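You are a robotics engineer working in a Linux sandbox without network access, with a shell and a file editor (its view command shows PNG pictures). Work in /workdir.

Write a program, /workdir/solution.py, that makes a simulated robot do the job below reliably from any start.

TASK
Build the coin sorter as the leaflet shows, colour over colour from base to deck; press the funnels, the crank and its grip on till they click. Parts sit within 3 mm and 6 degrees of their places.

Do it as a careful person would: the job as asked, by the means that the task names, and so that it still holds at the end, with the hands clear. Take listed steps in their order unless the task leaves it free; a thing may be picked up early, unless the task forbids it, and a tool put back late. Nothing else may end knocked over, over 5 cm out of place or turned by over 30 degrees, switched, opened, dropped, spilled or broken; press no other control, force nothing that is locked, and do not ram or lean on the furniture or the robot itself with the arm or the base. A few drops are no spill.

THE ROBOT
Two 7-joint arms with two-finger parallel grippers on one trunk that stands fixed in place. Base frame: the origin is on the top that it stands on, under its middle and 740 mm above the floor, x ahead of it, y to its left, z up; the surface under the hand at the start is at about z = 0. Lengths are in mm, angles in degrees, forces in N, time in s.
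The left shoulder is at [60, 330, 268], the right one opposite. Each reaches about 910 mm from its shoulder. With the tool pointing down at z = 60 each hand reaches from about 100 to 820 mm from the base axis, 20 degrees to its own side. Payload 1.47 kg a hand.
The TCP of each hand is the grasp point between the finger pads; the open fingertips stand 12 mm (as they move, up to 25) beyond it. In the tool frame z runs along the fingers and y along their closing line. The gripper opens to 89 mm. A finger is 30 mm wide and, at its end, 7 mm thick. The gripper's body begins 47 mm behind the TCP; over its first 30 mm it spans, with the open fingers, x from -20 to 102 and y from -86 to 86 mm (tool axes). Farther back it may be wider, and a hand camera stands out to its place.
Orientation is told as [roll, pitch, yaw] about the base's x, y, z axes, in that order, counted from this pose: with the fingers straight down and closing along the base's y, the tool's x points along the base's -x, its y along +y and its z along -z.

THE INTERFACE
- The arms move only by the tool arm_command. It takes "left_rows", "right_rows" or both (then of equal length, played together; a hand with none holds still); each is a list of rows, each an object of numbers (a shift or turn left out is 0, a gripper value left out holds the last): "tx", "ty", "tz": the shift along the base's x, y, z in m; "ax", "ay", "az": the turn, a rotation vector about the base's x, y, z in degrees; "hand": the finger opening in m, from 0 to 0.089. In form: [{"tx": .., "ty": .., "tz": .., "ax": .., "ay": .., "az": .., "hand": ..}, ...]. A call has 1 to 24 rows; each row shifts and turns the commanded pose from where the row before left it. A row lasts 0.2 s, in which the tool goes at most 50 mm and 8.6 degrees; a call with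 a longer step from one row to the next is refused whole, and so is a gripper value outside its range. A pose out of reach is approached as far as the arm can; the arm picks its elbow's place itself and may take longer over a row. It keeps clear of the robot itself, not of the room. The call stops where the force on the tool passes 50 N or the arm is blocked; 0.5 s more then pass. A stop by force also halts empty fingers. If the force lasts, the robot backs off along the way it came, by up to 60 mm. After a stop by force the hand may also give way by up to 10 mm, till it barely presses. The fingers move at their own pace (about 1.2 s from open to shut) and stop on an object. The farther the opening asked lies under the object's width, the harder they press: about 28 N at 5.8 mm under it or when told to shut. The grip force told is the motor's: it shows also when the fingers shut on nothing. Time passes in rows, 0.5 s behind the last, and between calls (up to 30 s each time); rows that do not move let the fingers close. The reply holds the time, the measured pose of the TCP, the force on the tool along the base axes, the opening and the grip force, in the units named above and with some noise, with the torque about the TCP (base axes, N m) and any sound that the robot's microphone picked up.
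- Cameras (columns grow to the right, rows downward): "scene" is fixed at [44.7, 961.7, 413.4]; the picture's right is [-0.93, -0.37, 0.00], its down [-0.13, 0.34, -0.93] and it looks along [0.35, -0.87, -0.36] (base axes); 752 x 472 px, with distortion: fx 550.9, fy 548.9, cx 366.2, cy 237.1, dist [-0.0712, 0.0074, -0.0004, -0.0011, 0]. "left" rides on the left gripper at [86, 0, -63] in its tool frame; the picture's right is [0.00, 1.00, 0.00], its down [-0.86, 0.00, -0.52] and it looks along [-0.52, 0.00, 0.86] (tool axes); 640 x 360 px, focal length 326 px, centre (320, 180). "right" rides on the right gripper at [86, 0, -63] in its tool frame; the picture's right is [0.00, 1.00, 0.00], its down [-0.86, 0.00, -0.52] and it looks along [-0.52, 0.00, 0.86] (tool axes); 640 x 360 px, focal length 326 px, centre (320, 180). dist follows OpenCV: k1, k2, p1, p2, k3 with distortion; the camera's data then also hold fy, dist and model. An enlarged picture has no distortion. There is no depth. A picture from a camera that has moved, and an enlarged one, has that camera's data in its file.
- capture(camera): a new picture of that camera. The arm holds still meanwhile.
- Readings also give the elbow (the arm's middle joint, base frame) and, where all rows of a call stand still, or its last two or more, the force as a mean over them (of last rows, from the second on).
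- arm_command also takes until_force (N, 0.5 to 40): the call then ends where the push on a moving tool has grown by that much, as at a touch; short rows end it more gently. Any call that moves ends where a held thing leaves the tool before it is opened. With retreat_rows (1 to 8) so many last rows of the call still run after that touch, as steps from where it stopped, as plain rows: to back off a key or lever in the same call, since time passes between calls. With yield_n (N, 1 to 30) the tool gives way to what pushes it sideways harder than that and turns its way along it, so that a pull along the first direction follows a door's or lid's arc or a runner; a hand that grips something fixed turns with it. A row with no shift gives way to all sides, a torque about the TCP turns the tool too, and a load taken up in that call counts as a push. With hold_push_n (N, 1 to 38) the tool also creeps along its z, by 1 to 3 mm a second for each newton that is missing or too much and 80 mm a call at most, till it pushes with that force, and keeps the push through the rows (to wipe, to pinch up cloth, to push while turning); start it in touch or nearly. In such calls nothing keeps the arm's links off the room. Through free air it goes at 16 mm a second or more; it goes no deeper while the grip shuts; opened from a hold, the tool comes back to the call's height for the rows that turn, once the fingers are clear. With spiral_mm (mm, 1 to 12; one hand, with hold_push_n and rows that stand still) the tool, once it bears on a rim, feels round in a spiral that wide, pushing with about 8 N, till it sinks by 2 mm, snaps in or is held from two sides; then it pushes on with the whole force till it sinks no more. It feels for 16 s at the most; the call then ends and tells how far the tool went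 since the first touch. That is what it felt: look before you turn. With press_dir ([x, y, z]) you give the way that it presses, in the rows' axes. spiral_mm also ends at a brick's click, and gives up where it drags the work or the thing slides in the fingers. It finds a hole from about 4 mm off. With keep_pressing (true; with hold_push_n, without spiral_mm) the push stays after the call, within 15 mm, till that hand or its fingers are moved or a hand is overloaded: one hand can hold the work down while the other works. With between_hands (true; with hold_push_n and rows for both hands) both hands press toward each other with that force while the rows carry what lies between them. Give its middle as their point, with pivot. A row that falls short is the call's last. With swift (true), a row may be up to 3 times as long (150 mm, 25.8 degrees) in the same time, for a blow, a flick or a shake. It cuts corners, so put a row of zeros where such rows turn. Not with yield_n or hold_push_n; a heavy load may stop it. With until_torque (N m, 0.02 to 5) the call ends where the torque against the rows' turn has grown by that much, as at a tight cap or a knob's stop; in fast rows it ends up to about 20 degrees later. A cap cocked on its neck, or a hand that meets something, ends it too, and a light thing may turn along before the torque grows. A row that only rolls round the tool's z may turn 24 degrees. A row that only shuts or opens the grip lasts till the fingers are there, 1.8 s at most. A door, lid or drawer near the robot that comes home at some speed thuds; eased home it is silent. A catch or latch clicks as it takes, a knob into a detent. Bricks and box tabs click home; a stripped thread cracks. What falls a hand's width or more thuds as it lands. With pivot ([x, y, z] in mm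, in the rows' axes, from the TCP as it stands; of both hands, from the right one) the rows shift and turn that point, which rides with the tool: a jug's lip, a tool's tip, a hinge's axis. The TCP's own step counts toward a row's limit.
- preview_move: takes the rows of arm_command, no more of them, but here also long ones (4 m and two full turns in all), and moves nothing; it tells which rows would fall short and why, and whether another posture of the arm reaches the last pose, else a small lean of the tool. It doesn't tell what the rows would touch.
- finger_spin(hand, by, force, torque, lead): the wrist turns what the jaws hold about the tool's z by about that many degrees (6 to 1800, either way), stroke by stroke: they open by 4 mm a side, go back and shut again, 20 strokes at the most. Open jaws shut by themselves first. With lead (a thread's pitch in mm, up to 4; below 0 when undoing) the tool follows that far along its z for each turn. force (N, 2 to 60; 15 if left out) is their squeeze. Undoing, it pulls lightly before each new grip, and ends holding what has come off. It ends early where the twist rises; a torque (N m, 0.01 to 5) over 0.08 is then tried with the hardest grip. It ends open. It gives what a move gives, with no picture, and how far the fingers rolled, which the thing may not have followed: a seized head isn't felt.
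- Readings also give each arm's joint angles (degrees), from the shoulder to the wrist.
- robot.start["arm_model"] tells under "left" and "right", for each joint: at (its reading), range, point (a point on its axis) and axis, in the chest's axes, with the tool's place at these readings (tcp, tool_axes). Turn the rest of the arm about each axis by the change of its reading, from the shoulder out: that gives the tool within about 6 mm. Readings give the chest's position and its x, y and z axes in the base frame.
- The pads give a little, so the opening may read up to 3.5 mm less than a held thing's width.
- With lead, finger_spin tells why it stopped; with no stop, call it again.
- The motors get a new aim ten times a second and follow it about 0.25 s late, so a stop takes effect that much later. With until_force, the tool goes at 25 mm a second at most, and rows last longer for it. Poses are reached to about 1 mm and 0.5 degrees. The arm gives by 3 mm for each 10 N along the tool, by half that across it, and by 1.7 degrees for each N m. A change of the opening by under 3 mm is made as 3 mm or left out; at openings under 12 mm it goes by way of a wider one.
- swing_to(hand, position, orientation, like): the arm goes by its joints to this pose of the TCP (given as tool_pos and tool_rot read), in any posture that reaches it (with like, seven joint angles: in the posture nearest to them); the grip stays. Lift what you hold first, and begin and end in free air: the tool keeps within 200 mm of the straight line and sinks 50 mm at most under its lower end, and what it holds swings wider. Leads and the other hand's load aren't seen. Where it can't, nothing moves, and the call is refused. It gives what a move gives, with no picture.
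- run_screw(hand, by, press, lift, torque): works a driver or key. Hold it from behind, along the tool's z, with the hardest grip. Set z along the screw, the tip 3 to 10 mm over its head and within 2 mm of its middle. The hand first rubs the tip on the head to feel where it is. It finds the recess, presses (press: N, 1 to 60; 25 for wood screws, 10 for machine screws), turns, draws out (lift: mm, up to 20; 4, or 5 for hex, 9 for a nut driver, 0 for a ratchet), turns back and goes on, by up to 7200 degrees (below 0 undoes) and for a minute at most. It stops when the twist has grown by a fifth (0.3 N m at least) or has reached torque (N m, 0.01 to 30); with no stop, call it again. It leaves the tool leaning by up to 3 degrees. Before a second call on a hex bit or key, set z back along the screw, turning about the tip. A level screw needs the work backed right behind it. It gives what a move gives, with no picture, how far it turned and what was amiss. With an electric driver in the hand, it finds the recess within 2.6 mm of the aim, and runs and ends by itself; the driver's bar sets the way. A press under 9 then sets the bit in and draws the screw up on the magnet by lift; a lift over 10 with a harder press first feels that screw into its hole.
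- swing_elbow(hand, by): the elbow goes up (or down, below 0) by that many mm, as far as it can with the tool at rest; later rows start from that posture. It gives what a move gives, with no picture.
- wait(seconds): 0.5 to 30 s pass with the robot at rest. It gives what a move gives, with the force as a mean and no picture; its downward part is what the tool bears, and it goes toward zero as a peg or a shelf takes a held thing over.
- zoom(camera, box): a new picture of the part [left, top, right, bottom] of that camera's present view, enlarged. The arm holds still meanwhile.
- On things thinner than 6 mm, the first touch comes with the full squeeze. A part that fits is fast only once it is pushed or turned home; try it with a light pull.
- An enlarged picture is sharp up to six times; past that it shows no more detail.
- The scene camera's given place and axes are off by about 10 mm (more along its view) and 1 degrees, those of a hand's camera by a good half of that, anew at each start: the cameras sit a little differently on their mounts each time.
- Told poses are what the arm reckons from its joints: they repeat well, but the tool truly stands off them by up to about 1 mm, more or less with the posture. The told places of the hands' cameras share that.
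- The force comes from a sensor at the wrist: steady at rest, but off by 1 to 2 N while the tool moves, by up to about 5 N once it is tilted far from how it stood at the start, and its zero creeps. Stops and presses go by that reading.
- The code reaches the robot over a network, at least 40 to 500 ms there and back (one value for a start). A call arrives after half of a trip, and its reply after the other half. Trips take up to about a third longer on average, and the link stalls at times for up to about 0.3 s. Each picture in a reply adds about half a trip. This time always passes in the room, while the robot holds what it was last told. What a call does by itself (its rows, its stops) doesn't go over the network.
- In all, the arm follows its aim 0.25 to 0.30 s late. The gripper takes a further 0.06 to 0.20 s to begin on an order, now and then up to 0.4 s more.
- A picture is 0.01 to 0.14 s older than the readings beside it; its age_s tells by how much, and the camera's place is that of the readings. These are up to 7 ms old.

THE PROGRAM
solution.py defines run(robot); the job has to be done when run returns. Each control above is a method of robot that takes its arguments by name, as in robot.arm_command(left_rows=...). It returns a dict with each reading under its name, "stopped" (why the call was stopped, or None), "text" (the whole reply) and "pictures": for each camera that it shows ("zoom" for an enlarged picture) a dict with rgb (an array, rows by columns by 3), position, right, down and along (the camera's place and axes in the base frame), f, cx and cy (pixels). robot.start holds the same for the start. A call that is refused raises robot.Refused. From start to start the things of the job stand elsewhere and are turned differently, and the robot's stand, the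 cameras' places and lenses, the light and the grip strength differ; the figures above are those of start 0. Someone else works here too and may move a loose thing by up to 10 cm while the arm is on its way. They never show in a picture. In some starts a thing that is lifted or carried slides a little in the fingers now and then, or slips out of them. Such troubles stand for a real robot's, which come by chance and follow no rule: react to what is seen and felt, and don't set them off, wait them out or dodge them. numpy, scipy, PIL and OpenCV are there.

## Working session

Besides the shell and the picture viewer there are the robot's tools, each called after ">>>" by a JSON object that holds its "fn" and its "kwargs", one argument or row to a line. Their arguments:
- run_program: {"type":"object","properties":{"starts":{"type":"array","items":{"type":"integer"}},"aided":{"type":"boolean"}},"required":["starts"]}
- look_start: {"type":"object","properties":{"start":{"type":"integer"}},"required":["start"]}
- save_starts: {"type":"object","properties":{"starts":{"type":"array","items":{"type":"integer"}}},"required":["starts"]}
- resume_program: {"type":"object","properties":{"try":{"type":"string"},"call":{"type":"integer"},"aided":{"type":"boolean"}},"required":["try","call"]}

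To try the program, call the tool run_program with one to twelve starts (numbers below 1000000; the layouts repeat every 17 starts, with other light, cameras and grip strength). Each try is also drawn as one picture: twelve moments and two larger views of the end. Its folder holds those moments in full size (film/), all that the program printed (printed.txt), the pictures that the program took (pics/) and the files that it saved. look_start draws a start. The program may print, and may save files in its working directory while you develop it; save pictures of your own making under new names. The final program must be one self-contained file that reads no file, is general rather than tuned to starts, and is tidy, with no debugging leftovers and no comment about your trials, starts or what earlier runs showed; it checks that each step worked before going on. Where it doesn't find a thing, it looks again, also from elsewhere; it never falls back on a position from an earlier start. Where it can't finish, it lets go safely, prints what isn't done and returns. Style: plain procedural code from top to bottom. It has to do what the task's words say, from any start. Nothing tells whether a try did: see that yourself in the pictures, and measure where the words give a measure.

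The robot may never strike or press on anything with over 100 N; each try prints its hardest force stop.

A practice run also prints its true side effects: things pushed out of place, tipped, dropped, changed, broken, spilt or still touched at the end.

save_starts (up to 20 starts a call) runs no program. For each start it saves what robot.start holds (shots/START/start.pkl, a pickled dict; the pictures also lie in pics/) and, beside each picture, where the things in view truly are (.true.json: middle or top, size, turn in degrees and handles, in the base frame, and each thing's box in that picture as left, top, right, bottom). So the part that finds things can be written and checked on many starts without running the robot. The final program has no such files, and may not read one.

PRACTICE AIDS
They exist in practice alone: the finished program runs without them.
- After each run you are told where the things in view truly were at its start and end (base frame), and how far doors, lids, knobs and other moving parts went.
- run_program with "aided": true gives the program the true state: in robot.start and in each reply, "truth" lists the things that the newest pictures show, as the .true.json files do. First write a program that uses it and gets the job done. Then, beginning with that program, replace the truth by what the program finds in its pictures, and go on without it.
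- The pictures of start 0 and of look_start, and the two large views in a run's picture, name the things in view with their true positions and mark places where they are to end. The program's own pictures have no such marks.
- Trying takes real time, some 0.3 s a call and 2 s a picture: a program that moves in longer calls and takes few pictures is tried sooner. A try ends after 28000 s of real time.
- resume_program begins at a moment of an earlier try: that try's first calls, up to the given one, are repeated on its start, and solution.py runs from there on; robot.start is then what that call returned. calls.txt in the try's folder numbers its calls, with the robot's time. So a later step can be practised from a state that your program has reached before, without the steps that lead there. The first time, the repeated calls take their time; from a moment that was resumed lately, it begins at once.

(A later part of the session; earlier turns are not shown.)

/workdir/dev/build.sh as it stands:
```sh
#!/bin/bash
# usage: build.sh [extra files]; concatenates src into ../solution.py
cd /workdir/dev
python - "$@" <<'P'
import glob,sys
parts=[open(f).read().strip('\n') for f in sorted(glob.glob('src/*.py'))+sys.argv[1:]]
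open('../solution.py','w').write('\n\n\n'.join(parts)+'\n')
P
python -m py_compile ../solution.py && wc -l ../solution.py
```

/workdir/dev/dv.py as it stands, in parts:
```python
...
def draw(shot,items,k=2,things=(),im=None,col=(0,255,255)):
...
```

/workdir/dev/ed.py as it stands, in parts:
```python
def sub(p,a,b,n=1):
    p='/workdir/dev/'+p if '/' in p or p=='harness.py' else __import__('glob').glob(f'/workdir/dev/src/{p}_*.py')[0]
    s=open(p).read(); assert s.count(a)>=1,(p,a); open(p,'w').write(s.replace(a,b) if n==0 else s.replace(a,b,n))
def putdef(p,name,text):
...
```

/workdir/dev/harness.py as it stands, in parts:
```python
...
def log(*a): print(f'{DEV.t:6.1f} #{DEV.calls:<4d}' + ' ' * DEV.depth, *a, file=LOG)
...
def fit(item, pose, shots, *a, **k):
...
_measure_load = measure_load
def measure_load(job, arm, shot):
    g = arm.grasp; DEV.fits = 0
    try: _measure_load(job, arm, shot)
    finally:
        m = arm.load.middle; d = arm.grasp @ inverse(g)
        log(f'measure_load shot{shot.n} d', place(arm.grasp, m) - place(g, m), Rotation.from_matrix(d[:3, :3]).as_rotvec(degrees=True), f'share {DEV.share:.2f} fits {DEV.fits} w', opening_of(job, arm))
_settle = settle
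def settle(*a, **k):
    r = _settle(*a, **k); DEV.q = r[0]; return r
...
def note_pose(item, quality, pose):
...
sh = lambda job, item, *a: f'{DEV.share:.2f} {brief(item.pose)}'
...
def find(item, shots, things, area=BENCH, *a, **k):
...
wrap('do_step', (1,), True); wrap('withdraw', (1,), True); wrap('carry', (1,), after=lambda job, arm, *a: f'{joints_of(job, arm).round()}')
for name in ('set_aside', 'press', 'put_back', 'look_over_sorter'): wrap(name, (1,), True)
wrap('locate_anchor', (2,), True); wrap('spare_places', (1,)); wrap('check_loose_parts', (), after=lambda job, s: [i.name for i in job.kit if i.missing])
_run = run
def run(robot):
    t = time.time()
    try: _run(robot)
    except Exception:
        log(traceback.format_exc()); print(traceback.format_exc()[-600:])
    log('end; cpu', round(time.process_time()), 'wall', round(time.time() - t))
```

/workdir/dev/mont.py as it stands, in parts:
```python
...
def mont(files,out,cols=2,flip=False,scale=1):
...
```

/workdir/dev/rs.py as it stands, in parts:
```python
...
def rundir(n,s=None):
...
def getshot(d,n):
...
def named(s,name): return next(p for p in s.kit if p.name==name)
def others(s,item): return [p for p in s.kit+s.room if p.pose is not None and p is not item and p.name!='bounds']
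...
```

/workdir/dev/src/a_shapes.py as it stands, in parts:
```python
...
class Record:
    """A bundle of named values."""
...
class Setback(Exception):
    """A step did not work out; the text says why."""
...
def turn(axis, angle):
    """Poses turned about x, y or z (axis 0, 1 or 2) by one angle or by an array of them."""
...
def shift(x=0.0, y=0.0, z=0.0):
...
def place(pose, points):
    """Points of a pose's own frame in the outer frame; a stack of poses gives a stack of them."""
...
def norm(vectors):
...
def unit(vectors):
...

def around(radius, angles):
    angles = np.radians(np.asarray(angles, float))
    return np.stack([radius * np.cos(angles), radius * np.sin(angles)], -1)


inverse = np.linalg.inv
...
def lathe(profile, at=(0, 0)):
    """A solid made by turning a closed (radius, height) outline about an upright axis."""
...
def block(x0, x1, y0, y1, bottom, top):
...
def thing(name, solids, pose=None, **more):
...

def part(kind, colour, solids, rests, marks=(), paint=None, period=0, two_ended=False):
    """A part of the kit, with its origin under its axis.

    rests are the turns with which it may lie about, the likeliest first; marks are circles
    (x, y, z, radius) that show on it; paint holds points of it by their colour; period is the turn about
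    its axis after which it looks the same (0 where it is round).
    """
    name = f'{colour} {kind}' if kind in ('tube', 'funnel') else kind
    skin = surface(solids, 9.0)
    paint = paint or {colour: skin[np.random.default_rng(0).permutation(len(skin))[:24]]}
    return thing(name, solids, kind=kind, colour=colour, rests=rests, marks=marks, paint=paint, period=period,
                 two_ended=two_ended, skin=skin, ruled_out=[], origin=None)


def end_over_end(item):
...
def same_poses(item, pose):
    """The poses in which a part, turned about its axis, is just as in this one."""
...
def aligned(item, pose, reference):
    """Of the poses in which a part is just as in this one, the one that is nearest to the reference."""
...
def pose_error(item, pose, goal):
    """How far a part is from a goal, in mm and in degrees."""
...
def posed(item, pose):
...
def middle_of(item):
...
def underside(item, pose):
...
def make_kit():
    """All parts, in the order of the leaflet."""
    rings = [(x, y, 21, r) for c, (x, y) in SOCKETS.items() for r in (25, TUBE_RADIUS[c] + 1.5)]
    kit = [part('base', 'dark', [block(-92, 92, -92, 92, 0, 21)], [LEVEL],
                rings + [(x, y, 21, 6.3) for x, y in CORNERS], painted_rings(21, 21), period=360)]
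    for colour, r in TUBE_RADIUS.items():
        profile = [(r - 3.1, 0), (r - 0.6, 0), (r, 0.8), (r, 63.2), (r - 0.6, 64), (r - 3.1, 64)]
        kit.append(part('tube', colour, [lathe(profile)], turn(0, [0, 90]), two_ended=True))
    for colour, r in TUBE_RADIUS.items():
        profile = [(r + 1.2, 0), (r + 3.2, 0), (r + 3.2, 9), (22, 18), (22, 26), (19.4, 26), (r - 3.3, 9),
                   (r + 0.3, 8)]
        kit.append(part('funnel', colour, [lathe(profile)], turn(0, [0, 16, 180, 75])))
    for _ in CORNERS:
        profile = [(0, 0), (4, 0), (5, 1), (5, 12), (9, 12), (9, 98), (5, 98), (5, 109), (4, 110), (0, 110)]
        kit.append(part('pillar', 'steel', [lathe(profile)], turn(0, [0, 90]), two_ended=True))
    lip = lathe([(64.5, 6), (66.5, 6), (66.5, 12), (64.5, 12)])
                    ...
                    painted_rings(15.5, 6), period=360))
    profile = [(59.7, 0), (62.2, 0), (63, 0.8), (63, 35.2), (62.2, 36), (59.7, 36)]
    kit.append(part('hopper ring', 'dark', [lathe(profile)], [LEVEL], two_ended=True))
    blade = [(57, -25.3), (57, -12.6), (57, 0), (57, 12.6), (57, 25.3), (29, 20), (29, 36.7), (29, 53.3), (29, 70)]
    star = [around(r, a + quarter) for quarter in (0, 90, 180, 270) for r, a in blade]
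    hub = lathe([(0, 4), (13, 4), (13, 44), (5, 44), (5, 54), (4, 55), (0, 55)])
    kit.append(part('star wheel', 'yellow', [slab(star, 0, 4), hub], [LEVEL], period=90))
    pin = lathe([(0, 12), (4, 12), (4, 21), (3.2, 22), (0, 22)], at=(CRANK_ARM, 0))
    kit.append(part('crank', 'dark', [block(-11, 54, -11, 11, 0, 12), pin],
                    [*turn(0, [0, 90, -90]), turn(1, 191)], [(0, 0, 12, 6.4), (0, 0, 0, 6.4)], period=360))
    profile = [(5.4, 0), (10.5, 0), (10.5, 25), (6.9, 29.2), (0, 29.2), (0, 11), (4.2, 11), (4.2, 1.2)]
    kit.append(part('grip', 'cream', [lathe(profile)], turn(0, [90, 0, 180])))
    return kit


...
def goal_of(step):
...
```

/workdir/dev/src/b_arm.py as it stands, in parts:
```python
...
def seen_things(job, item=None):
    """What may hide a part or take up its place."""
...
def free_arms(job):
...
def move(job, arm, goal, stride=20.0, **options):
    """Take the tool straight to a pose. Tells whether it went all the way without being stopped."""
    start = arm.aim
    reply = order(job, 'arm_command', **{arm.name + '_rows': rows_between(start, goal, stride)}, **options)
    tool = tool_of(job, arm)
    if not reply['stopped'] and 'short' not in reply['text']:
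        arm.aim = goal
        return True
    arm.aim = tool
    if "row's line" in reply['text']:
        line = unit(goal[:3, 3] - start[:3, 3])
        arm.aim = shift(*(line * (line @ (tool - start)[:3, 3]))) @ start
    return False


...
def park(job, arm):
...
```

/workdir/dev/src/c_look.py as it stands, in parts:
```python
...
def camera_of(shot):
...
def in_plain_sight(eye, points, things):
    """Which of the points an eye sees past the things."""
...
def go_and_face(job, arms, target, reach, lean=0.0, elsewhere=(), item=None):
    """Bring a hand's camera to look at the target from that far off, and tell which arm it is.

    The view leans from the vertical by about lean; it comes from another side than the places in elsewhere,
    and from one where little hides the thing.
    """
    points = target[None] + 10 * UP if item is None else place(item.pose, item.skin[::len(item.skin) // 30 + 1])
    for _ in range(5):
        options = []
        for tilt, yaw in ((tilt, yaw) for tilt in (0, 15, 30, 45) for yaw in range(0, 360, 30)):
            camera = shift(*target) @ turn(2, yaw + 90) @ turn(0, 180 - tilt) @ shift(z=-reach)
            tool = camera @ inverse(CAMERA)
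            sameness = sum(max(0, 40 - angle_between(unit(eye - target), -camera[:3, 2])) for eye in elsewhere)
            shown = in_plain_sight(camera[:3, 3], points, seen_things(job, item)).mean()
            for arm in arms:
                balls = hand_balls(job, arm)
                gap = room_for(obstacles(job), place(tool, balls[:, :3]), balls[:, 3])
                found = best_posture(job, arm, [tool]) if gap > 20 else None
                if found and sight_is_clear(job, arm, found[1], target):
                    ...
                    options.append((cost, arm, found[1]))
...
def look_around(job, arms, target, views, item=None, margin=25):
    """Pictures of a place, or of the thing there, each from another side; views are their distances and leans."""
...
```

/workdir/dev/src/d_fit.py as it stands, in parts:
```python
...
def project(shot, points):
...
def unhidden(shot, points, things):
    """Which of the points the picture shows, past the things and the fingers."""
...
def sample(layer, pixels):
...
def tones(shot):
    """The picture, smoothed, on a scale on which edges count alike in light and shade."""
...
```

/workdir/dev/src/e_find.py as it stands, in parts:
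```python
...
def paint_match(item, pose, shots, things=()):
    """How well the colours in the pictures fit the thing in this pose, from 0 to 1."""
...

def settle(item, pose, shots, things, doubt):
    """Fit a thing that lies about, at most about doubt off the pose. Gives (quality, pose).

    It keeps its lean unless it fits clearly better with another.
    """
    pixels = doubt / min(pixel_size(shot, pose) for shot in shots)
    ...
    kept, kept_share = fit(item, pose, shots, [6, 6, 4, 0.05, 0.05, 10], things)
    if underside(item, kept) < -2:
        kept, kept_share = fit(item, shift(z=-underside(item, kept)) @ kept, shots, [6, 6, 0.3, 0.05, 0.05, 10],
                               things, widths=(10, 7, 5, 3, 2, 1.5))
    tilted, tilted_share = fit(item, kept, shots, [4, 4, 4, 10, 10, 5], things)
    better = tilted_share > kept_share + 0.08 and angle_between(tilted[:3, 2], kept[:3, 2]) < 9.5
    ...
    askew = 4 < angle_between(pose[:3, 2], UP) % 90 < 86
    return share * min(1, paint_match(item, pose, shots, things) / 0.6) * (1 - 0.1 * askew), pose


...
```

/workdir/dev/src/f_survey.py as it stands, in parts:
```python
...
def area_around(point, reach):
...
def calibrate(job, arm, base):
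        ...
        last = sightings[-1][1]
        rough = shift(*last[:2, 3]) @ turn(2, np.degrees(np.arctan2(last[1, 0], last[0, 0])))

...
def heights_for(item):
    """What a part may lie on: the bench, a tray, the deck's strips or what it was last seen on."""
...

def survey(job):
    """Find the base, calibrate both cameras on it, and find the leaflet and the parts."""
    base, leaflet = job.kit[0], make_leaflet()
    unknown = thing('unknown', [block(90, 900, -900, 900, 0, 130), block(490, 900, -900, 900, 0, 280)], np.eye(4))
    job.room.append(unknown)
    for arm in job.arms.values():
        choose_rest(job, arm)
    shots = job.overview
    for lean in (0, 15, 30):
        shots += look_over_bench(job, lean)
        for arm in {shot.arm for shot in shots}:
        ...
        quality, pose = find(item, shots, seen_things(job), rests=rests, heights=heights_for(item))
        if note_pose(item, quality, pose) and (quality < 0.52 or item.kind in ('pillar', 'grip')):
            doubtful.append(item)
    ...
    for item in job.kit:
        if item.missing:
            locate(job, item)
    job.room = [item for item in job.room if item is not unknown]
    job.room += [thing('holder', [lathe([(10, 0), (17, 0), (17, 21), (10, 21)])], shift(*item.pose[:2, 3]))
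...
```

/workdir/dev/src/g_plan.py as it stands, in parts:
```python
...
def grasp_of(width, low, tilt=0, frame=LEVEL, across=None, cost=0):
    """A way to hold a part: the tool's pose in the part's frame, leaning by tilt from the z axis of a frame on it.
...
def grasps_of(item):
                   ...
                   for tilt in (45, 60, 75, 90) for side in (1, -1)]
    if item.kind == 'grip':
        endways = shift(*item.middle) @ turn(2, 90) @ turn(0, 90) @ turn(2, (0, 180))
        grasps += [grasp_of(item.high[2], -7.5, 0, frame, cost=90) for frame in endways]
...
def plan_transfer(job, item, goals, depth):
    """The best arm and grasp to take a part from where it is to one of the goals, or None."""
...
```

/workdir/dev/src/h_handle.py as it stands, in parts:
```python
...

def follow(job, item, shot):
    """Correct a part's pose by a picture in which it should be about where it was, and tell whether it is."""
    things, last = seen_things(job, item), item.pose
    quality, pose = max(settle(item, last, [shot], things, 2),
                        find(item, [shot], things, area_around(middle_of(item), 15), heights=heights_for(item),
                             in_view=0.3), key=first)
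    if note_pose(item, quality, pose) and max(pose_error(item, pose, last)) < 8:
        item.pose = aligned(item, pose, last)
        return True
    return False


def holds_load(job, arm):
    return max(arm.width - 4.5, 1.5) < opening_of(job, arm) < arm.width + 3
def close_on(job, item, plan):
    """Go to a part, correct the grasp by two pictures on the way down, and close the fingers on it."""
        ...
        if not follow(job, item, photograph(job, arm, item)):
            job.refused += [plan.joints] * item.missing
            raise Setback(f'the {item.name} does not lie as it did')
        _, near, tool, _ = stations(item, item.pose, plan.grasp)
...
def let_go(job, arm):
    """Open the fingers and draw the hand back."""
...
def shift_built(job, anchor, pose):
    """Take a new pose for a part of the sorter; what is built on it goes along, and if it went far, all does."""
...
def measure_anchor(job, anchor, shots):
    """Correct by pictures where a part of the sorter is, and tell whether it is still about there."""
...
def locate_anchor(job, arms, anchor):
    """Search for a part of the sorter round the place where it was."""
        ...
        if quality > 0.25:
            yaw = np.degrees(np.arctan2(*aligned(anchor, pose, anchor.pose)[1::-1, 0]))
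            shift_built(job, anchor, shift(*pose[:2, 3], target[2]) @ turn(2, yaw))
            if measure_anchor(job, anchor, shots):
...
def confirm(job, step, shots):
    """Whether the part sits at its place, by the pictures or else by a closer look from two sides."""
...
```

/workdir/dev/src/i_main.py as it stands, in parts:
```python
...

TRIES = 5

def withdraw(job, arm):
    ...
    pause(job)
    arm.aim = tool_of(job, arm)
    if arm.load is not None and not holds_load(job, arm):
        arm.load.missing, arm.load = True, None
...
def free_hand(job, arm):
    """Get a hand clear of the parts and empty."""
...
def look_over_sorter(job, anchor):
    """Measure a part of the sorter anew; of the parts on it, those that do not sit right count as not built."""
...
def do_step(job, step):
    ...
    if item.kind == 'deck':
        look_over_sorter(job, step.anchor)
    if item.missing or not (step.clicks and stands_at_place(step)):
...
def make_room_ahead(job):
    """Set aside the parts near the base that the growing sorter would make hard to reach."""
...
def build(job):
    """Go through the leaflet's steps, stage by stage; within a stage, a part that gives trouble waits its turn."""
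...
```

View /tmp/v.png

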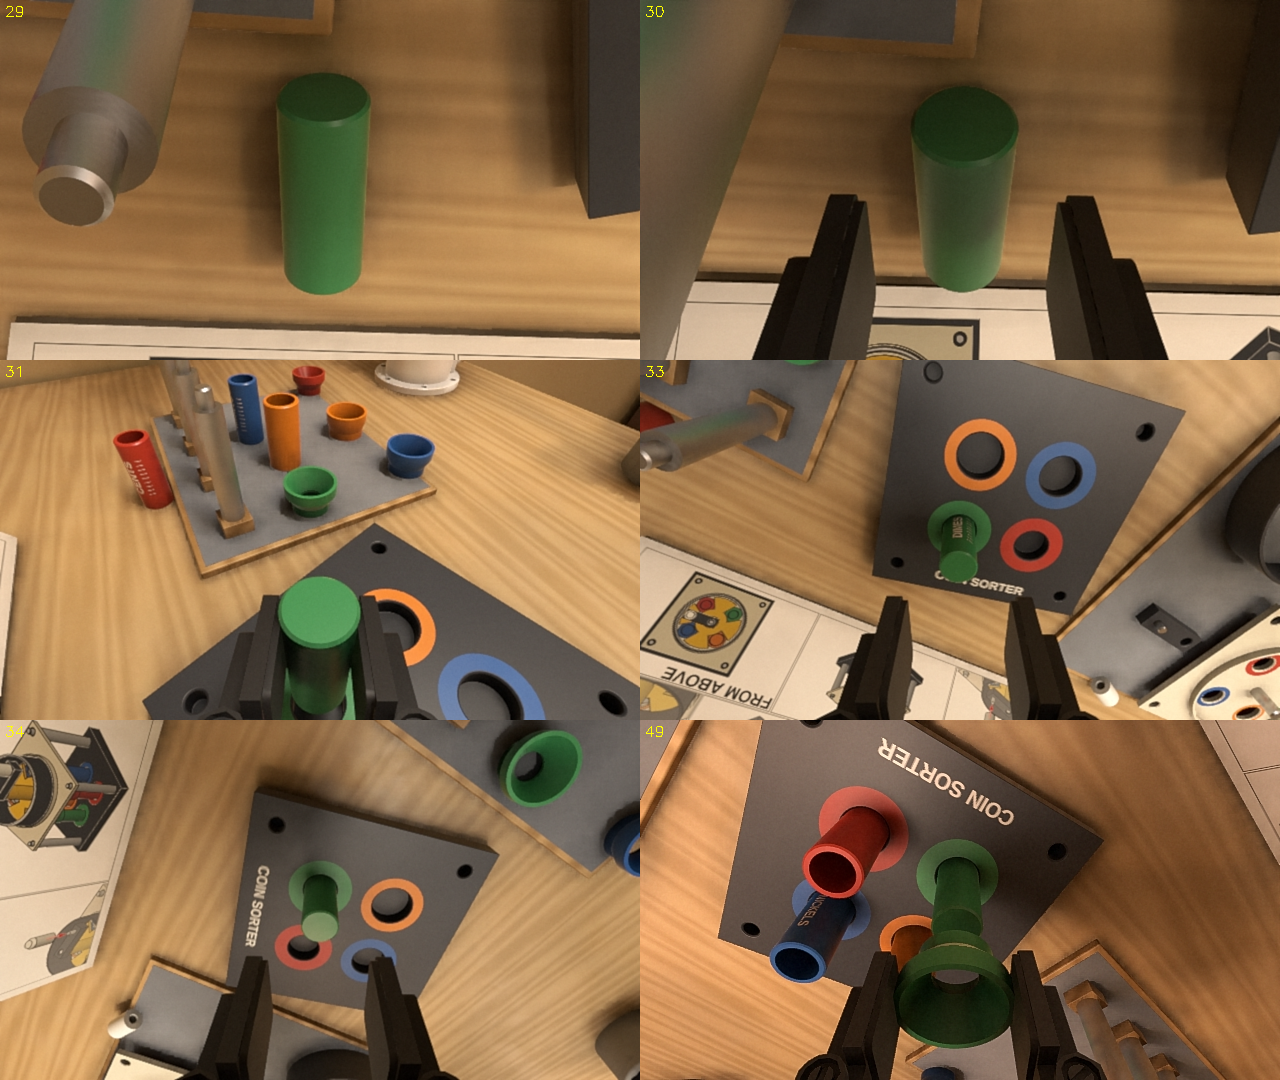

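```bash
cd /workdir/dev
python - <<'P'
from ed import *
sub('a',"paint=None, period=0, two_ended=False):","paint=None, period=0, two_ended=False, mouth=None):")
sub('a',"""    its axis after which it looks the same (0 where it is round).
""","""    its axis after which it looks the same (0 where it is round); mouth is the (radius, height) of an
    opening that tells one end from the other.
""")
sub('a',"two_ended=two_ended, skin=skin","two_ended=two_ended, mouth=mouth, skin=skin")
sub('a',"""[(r - 3.1, 0), (r - 0.6, 0), (r, 0.8), (r, 63.2), (r - 0.6, 64), (r - 3.1, 64)]
        kit.append(part('tube', colour, [lathe(profile)], turn(0, [0, 90]), two_ended=True))""",
"""[(0, 0), (r - 1, 0), (r, 1), (r, 63.2), (r - 0.6, 64), (r - 3.1, 64), (r - 3.1, 3), (0, 3)]
        kit.append(part('tube', colour, [lathe(profile)], turn(0, [0, 90]), mouth=(r - 3.1, 64)))""")
sub('a',"block(-11, 54, -11, 11, 0, 12)","block(-11, 55, -11, 11, 0, 12)")
sub('a',"[lathe(profile)], turn(0, [90, 0, 180])))","[lathe(profile)], turn(0, [90, 0, 180]), mouth=(4.7, 0)))")
sub('e',"def settle(",'''def mouth_evidence(item, pose, shots, things):
    """Above 0 where the pictures show a part's mouth as it would be in this pose, below 0 where they show none."""
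    radius, height = item.mouth
    inner, outer = (place(pose, np.c_[around(radius + step, range(0, 360, 15)), np.full(24, height)])
                    for step in (-1.4, 1.2))
    total = 0.0
    for shot in shots:
        inside, outside = project(shot, inner), project(shot, outer)
        telling = unhidden(shot, outer, [posed(item, pose), *things]) & (norm(inside - outside) > 3)
        contrast = norm(sample(tones(shot), inside) - sample(tones(shot), outside))
        total += np.interp(contrast[telling], (0.08, 0.25), (-1, 1)).sum()
    return total


def settle(''')
P
cat > t13.py <<'P'
from rs import *
import re
for d in sorted(glob.glob('/workdir/runs/01[56]*')):
    txt=open(d+'/log.txt').read(); out=[]
    L=[(n,[int(a)]) for n,a in re.findall(r'follow (\w+ tube|grip) shot(\d+)',txt)]+[(n,[int(a)-1,int(a)]) for n,a in re.findall(r'inspect (\w+ tube|grip) = True shot(\d+)',txt)]+[(n,[int(a)]) for n,a in re.findall(r'sits_right (\w+ tube) \(shot(\d+)\)',txt)]
    for n,ns in L:
        S=[getshot(d,k) for k in ns]; it=named(S[0],n)
        if it.pose is None: continue
        T=others(S[0],it); q,p=settle(it,it.pose,S,T,3)
        f=p@end_over_end(it); q2,f=settle(it,f,S,T,1)
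        up=abs(p[2,2])>.9
        if up and p[2,2]<0: p,f,q,q2=f,p,q2,q
        a,b=mouth_evidence(it,p,S,T),mouth_evidence(it,f,S,T)
        out.append(f"{a:.0f}/{b:.0f}" if up else f"[{n[:3]}{ns[0]} q{q:.2f}/{q2:.2f} e{a:.0f}/{b:.0f}]")
    print(d[-10:],' '.join(out))
P
OMP_NUM_THREADS=1 python t13.py; python rs.py 16:5 83 84 85 86 -r
```

```text
015_start0 [gri21 q0.93/0.55 e18/0] 24/0 24/0 24/0 24/0 24/0 24/0 24/0 24/0 [gri19 q0.72/0.55 e16/-7] 24/0 24/0 24/0 24/0
015_start3 24/0 24/0 24/0 24/0 24/0 24/0 24/0 24/0 [gri97 q0.85/0.48 e0/-2] 0/-26 24/0 24/0 24/0 24/0
015_start4 24/0 24/0 24/0 24/0 24/0 24/0 [ora37 q0.66/0.86 e24/0] [ora38 q0.81/0.80 e24/0] 24/0 24/0 23/0 [gri110 q0.87/0.63 e-16/0] [gri21 q0.46/0.77 e-9/10] 24/0 24/0 24/0 24/0
015_start6 24/0 24/0 24/0 24/0 [blu33 q0.89/0.89 e24/0] [blu34 q0.81/0.77 e24/0] 24/0 24/0 [gri21 q0.69/0.41 e-6/-13] 24/0 24/0 11/0 24/0
016_start0 
016_start1 24/0 24/0 24/0 24/0 24/0 24/0 24/0 24/0 [gri27 q0.77/0.48 e23/0] 24/0 24/0 24/0 24/0
016_start2 24/0 24/0 24/0 24/0 24/0 24/0 24/0 24/0 [gri114 q0.99/0.71 e0/-1] [gri115 q0.88/0.73 e0/-10] 48/0 42/0 [gri33 q0.70/0.48 e9/-4] 24/0 24/0 24/0 24/0
016_start4 24/0 24/0 24/0 24/0 24/0 24/0 [ora43 q0.72/0.89 e24/0] [ora44 q0.83/0.83 e24/0] 24/0 24/0 24/0 [gri27 q0.37/0.54 e-10/8] 24/0 24/0 24/0 24/0
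016_start5 [gre29 q0.67/0.86 e-18/0] [gre30 q0.58/0.76 e-24/0] 24/0 24/0 24/0 24/0 24/0 24/0 [gri27 q0.75/0.48 e18/0] -8/0 24/0 24/0 24/0
016_start6 [gri29 q0.94/0.63 e0/-5] [gri30 q0.40/0.42 e0/-7] [gri27 q0.79/0.44 e2/-9]
```

View /tmp/v.png

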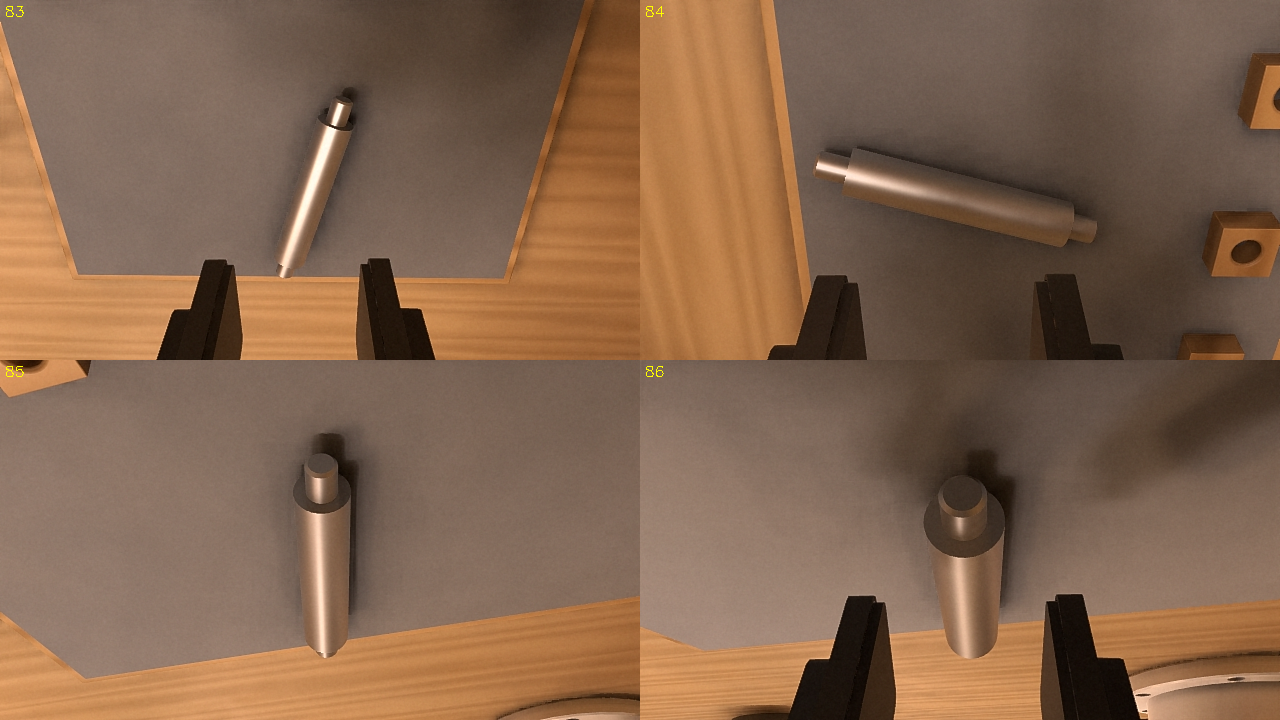

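```bash
cd /workdir/dev; cat > mv.py <<'P'
from rs import *
ims=[]; raw='-r' in sys.argv
for a in [x for x in sys.argv[1:] if x!='-r']:
    r,s,n=a.split(':'); sh=getshot(rundir(r,s),int(n)); K=[p for p in sh.kit if p.pose is not None]
    im=sh.rgb.copy() if raw else cv2.resize(draw(sh,K,things=K),None,fx=.5,fy=.5,interpolation=cv2.INTER_AREA)
    cv2.putText(im,a,(4,16),0,.5,(255,255,0),1); ims.append(im)
mont(ims,'/tmp/v.png',2)
P
python mv.py 15:4:110 15:6:21 15:6:22 16:6:29 16:6:30 16:4:27 -r; grep -h "grip" ../runs/016_start6/log.txt | cut -c1-160
```

```text
 112.9 #65   find grip 1-8 (0.77,<[518.2 201.2   9.3] z[-96 -27   0] a-74.2>) [8s]
 197.3 #96   inspect grip = True shot28 q0.74 <[517.8 201.1  10.7] z[-96 -27   0] a15.7> 
 197.3 #96   plan_transfer grip = plan left c179 tool <[501.  196.4  27.7] z[   0    0 -100] a15.7> q[  7.   3.  10. 125.  -1.  52.  33.]  
 197.3 #96   > set_aside grip
 197.3 #96    spare_places grip = ([ 420. -360.    0.],[ 320. -360.    0.],[ 240. -300.    0.])  
 197.3 #96    plan_transfer grip = None  
 197.3 #96    plan_transfer grip = plan left c221 tool <[490.9 193.6  31.8] z[ 48  13 -87] a-164.3> q[ 73.   4. -28. 131. 138. -38.  93.]  
 212.8 #101   follow grip shot29 = True q0.95 <[515.6 200.8  12.1] z[-96 -27   0] a-164.3> 
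 220.4 #104   follow grip shot30 = False q0.39 <[515.6 200.8  12.1] z[-96 -27   0] a-164.3> 
```

View /tmp/v.png

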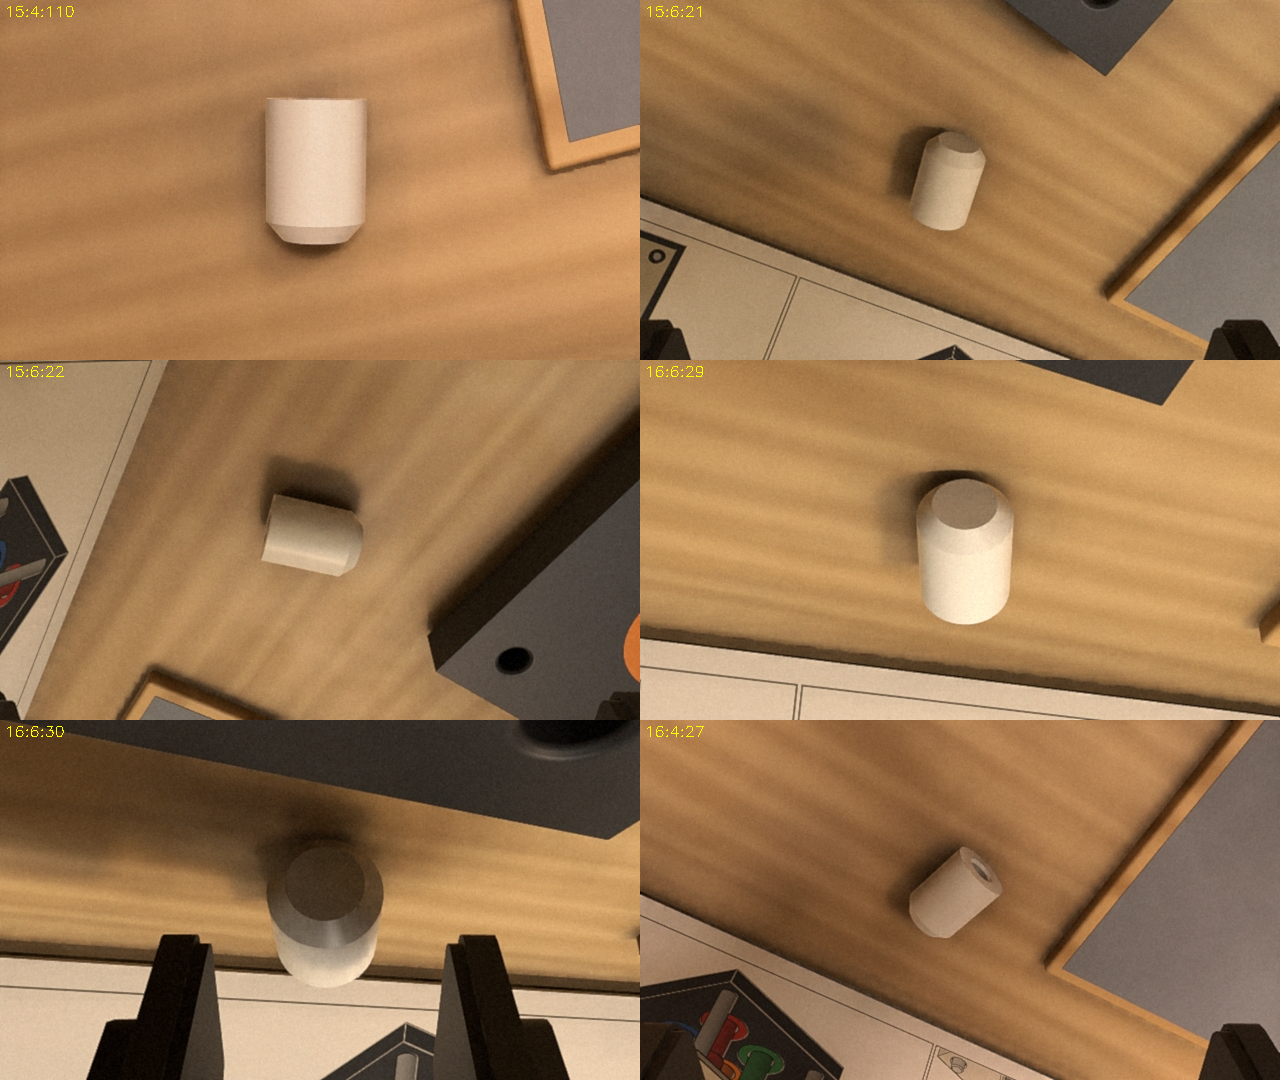

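```bash
cd /workdir/dev; python - <<'P'
from ed import *
sub('a',"paint=None, period=0, two_ended=False, mouth=None):","paint=None, period=0, two_ended=False):")
sub('a',"""    its axis after which it looks the same (0 where it is round); mouth is the (radius, height) of an
    opening that tells one end from the other.
""","""    its axis after which it looks the same (0 where it is round).
""")
sub('a',"two_ended=two_ended, mouth=mouth, skin=skin","two_ended=two_ended, skin=skin")
sub('a',", mouth=(r - 3.1, 64)))","))")
sub('a',", mouth=(4.7, 0)))","))")
sub('a',"def around(",'''def yaw_of(pose):
    return np.degrees(np.arctan2(pose[1, 0], pose[0, 0]))


def around(''')
sub('f',"turn(2, np.degrees(np.arctan2(last[1, 0], last[0, 0])))","turn(2, yaw_of(last))")
sub('h',"""            yaw = np.degrees(np.arctan2(*aligned(anchor, pose, anchor.pose)[1::-1, 0]))
""","""            yaw = yaw_of(aligned(anchor, pose, anchor.pose))
""")
putdef('e','mouth_evidence','''
def mouth_evidence(tube, pose, shots, things):
    """Above 0 where the pictures show a tube's mouth as it would be in this pose, below 0 where that end is closed."""
    bore, rim = (place(pose, np.c_[around(tube.high[0] - inset, range(0, 360, 15)), np.full(24, tube.high[2])])
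                 for inset in (4.5, 1.9))
    total = 0.0
    for shot in shots:
        if unit(camera_of(shot)[:3, 3] - rim.mean(0)) @ pose[:3, 2] > 0.2:
            inside, outside = project(shot, bore), project(shot, rim)
            telling = unhidden(shot, rim, things) & (norm(inside - outside) > 3)
            contrast = norm(sample(tones(shot), inside) - sample(tones(shot), outside))
            total += np.interp(contrast[telling], (0.08, 0.25), (-1, 1)).sum()
    return total


def right_way_round(item, pose, share, shots, things):
    """The fit of a tube or of the grip, or the fit the other way round if the pictures speak for that."""
    other, other_share = fit(item, pose @ end_over_end(item), shots, [3, 3, 2, 0.05, 0.05, 3], things)
    if item.kind == 'tube':
        better = mouth_evidence(item, other, shots, things) > mouth_evidence(item, pose, shots, things) + 6
    else:
        better = other_share > share + 0.08
    return (other, other_share) if better else (pose, share)
''')
sub('e',"""    if underside(item, kept) < -2:
        kept, kept_share = fit(item, shift(z=-underside(item, kept)) @ kept, shots, [6, 6, 0.3, 0.05, 0.05, 10],
                               things, widths=(10, 7, 5, 3, 2, 1.5))
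""","""    if item.kind in ('tube', 'grip') and kept_share > 0.3:
        kept, kept_share = right_way_round(item, kept, kept_share, shots, things)
""")
sub('e',"def settle(item, pose, shots, things, doubt):","def settle(item, pose, shots, things, doubt, paint=0.6):")
sub('e',"""    It keeps its lean unless it fits clearly better with another.
""","""    It keeps its lean unless it fits clearly better with another. The quality falls where its colours
    match by less than paint.
""")
sub('e',"paint_match(item, pose, shots, things) / 0.6)","paint_match(item, pose, shots, things) / paint)")
putdef('h','follow','''
def follow(job, item, shot):
    """Correct a part's pose by a picture in which it should be about where it was, and tell whether it is."""
    things, last = seen_things(job, item), item.pose
    quality, pose = settle(item, last, [shot], things, 2, paint=0.1)
    if quality < 0.65:
        near_by = find(item, [shot], things, area_around(middle_of(item), 15), heights=heights_for(item), in_view=0.3)
        quality, pose = max((quality + 0.05, pose), near_by, key=first)
    if note_pose(item, quality, pose) and max(pose_error(item, item.pose, last)) < 8:
        item.pose = aligned(item, item.pose, last)
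        return True
    return False
''')
sub('h',"""            job.refused += [plan.joints] * item.missing
""","""            if item.missing:
                job.refused.append(plan.joints)
""")
sub('c',"""            shown = in_plain_sight(camera[:3, 3], points, seen_things(job, item)).mean()
""","""            shown = in_plain_sight(camera[:3, 3], points, seen_things(job, item)).mean()
            if item is not None and item.kind == 'tube':
                shown *= 0.4 + abs(camera[:3, 2] @ item.pose[:3, 2])
""")
sub('c',"""    and from one where little hides the thing.
""","""    and from one where little hides the thing; of a tube it shows an end.
""")
sub('f',"""        if note_pose(item, quality, pose) and (quality < 0.52 or item.kind in ('pillar', 'grip')):""",
"""        if note_pose(item, quality, pose) and (quality < 0.52 or pose[2, 2] < 0.9 or item.kind in ('pillar', 'grip')):""")
sub('h',"""        measure_load(job, arm, shot)
        lined_up =""","""        measure_load(job, arm, shot)
        if item.kind == 'tube' and mouth_evidence(item, item.pose, [shot], []) < -6:
            arm.grasp, item.origin = arm.grasp @ end_over_end(item), item.origin @ end_over_end(item)
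            raise Setback(f'the {item.name} is held upside down')
        lined_up =""")
sub('g',"""    if item.kind == 'grip':
        endways""","""    if item.kind in ('tube', 'funnel', 'grip'):
        low = 28 if item.kind == 'tube' else 2.5
        grasps += [grasp_of(width, low, tilt, end_over_end(item), min(width / 2 - 2.5, 12), cost=120)
                   for tilt in (45, -45, 60, -60)]
    if item.kind == 'grip':
        endways""")
sub('b',"""    arm.aim = tool
    if "row's line\"""","""    arm.aim = tool
    if arm.load is None and 'left the tool' in reply['text']:
        return move(job, arm, goal, stride, **options)
    if "row's line\"""")
sub('i',"TRIES = 5","TRIES = 6")
putdef('i','look_over_sorter','''
def look_over_base(job):
    """Measure the base anew; the funnels and pillars that do not sit right on it count as not built."""
    base = job.kit[0]
    shots = look_around(job, free_arms(job), middle_of(base), [(320, 25)] * 2, base, margin=15)
    if not measure_anchor(job, base, shots):
        locate_anchor(job, free_arms(job), base)
    for step in job.steps:
        if step.item.kind in ('funnel', 'pillar') and not confirm(job, step, shots):
            job.built.remove(step.item)
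            raise Setback(f'the {step.item.name} does not sit right')
''')
sub('i',"look_over_sorter(job, step.anchor)","look_over_base(job)")
sub('i',"def run(robot):",'''def turn_crank(job, angle):
    """Take the crank by its grip and turn it about the deck's post."""
    deck, _, star, _, grip = job.kit[-5:]
    changes = deck.pose @ turn(2, np.linspace(0, angle, int(abs(angle) / 8) + 2)[1:]) @ inverse(deck.pose)
    plan = plan_transfer(job, grip, changes[-1] @ same_poses(grip, grip.pose), 0)
    if plan is None:
        raise Setback('the grip cannot be reached')
    arm = plan.arm
    close_on(job, grip, plan)
    start, last = arm.aim, grip.pose
    for change in changes:
        move(job, arm, change @ start, stride=2, until_force=8)
    let_go(job, arm)
    grip.pose = last
    shift_built(job, star, changes[-1] @ star.pose)


def set_crank(job):
    """See that the star wheel and the crank point as the leaflet shows, turn them if not, and tell whether they do."""
    deck, _, star, crank, grip = job.kit[-5:]
    for _ in range(TRIES):
        try:
            shots = look_around(job, free_arms(job), middle_of(star), [(290, 20)] * 2, deck, margin=15)
            for anchor in (deck, star, crank):
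                if not measure_anchor(job, anchor, shots):
                    locate_anchor(job, free_arms(job), anchor)
            grip.missing, grip.pose = False, goal_of(job.steps[-1])
            astray = [yaw_of(inverse(deck.pose) @ item.pose) for item in (star, crank)]
            astray[0] -= 90 * round((astray[0] - astray[1]) / 90)
            if abs(np.mean(astray)) < 2.5:
                return np.abs(astray).max() < 6
            turn_crank(job, -np.mean(astray))
        except Setback as setback:
            print(f'Setback: {setback}.')
            for arm in job.arms.values():
                arm.load = None
                if not arm.resting:
                    free_hand(job, arm)
    return False


def run(robot):''')
sub('i',"""    try:
        survey(job)
        make_room_ahead(job)
        build(job)
    except Setback as setback:
        print(f'Stopped: {setback}.')
    for arm in job.arms.values():
        park(job, arm)
    missing = [item.name for item in kit if item not in job.built]
    print('Not done: ' + ', '.join(missing) + '.' if missing else 'The coin sorter is built.')""",
"""    not_done = []
    try:
        survey(job)
        make_room_ahead(job)
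        build(job)
        if not set_crank(job):
            not_done.append('the crank does not point as the leaflet shows')
    except Setback as setback:
        print(f'Stopped: {setback}.')
    for arm in job.arms.values():
        try:
            park(job, arm)
        except Setback:
            free_hand(job, arm)
    for step in job.steps:
        if step.item not in job.built:
            not_done.append(f'the {step.item.name} is not in place')
        elif step.clicks and not step.clicked:
            not_done.append(f'the {step.item.name} has not clicked')
    print('Not done: ' + '; '.join(not_done) + '.' if not_done else 'The coin sorter is built.')""")
sub('harness.py',"for name in ('set_aside', 'press', 'put_back', 'look_over_sorter')","for name in ('set_aside', 'press', 'put_back', 'look_over_base', 'set_crank', 'turn_crank')")
sub('harness.py',"print(traceback.format_exc()[-600:])","print('CRASH', traceback.format_exc()[-300:])")
P
./build.sh harness.py; grep -n "left the tool" ../runs/016_start5/calls.txt | head -3 | cut -c1-300
cat > t14.py <<'P'
from rs import *
import re
for d in sorted(glob.glob('/workdir/runs/01[56]*')):
    txt=open(d+'/log.txt').read(); out=[]
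    for n,a in re.findall(r'follow (\w+ tube|grip|crank) shot(\d+)',txt):
        s=getshot(d,int(a)); it=named(s,n)
        if it.pose is None: continue
        job=Record(room=s.room,kit=s.kit,arms={}); last=it.pose
        ok=follow(job,it,s)
        if not ok or n in('grip','crank'): out.append(f'{n}{a}:{ok} {it.missing} {np.round(pose_error(it,it.pose,last),1)} z{underside(it,it.pose):.1f}')
    print(d[-10:],'; '.join(out))
P
OMP_NUM_THREADS=1 python t14.py
```

```text
2036 ../solution.py
015_start0 grip21:True False [1.3 0.8] z0.9; crank88:True False [2.7 0. ] z7.4; crank89:True False [3.  0.1] z7.8; crank94:True False [0.7 0.2] z7.5; crank95:True False [2.8 0.2] z8.0
015_start3 crank93:True False [1.5 0.1] z7.1; crank94:True False [1.8 0. ] z7.3; grip97:True False [1.9 1.3] z0.0
015_start4 crank106:True False [2.3 0.5] z7.3; crank107:True False [1.4 0.2] z8.0; grip110:True False [2.5 1.2] z0.9
015_start6 crank96:True False [1.3 0.5] z8.0; crank97:True False [1.6 0.1] z7.6
016_start0 
016_start1 
016_start2 crank109:True False [7.4 0.5] z3.0; crank110:True False [1.2 0.2] z7.6; grip114:True False [2.3 0.3] z8.7; grip115:True False [0.8 0.1] z8.4
016_start4 
016_start5 green tube29:False False [  0.3 179.8] z-0.0; green tube30:False False [  1.7 179.7] z-0.0; crank105:True False [0.9 0.2] z7.9
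016_start6 grip29:True False [2.6 0.1] z1.6; grip30:True False [0.9 0.1] z0.9
```

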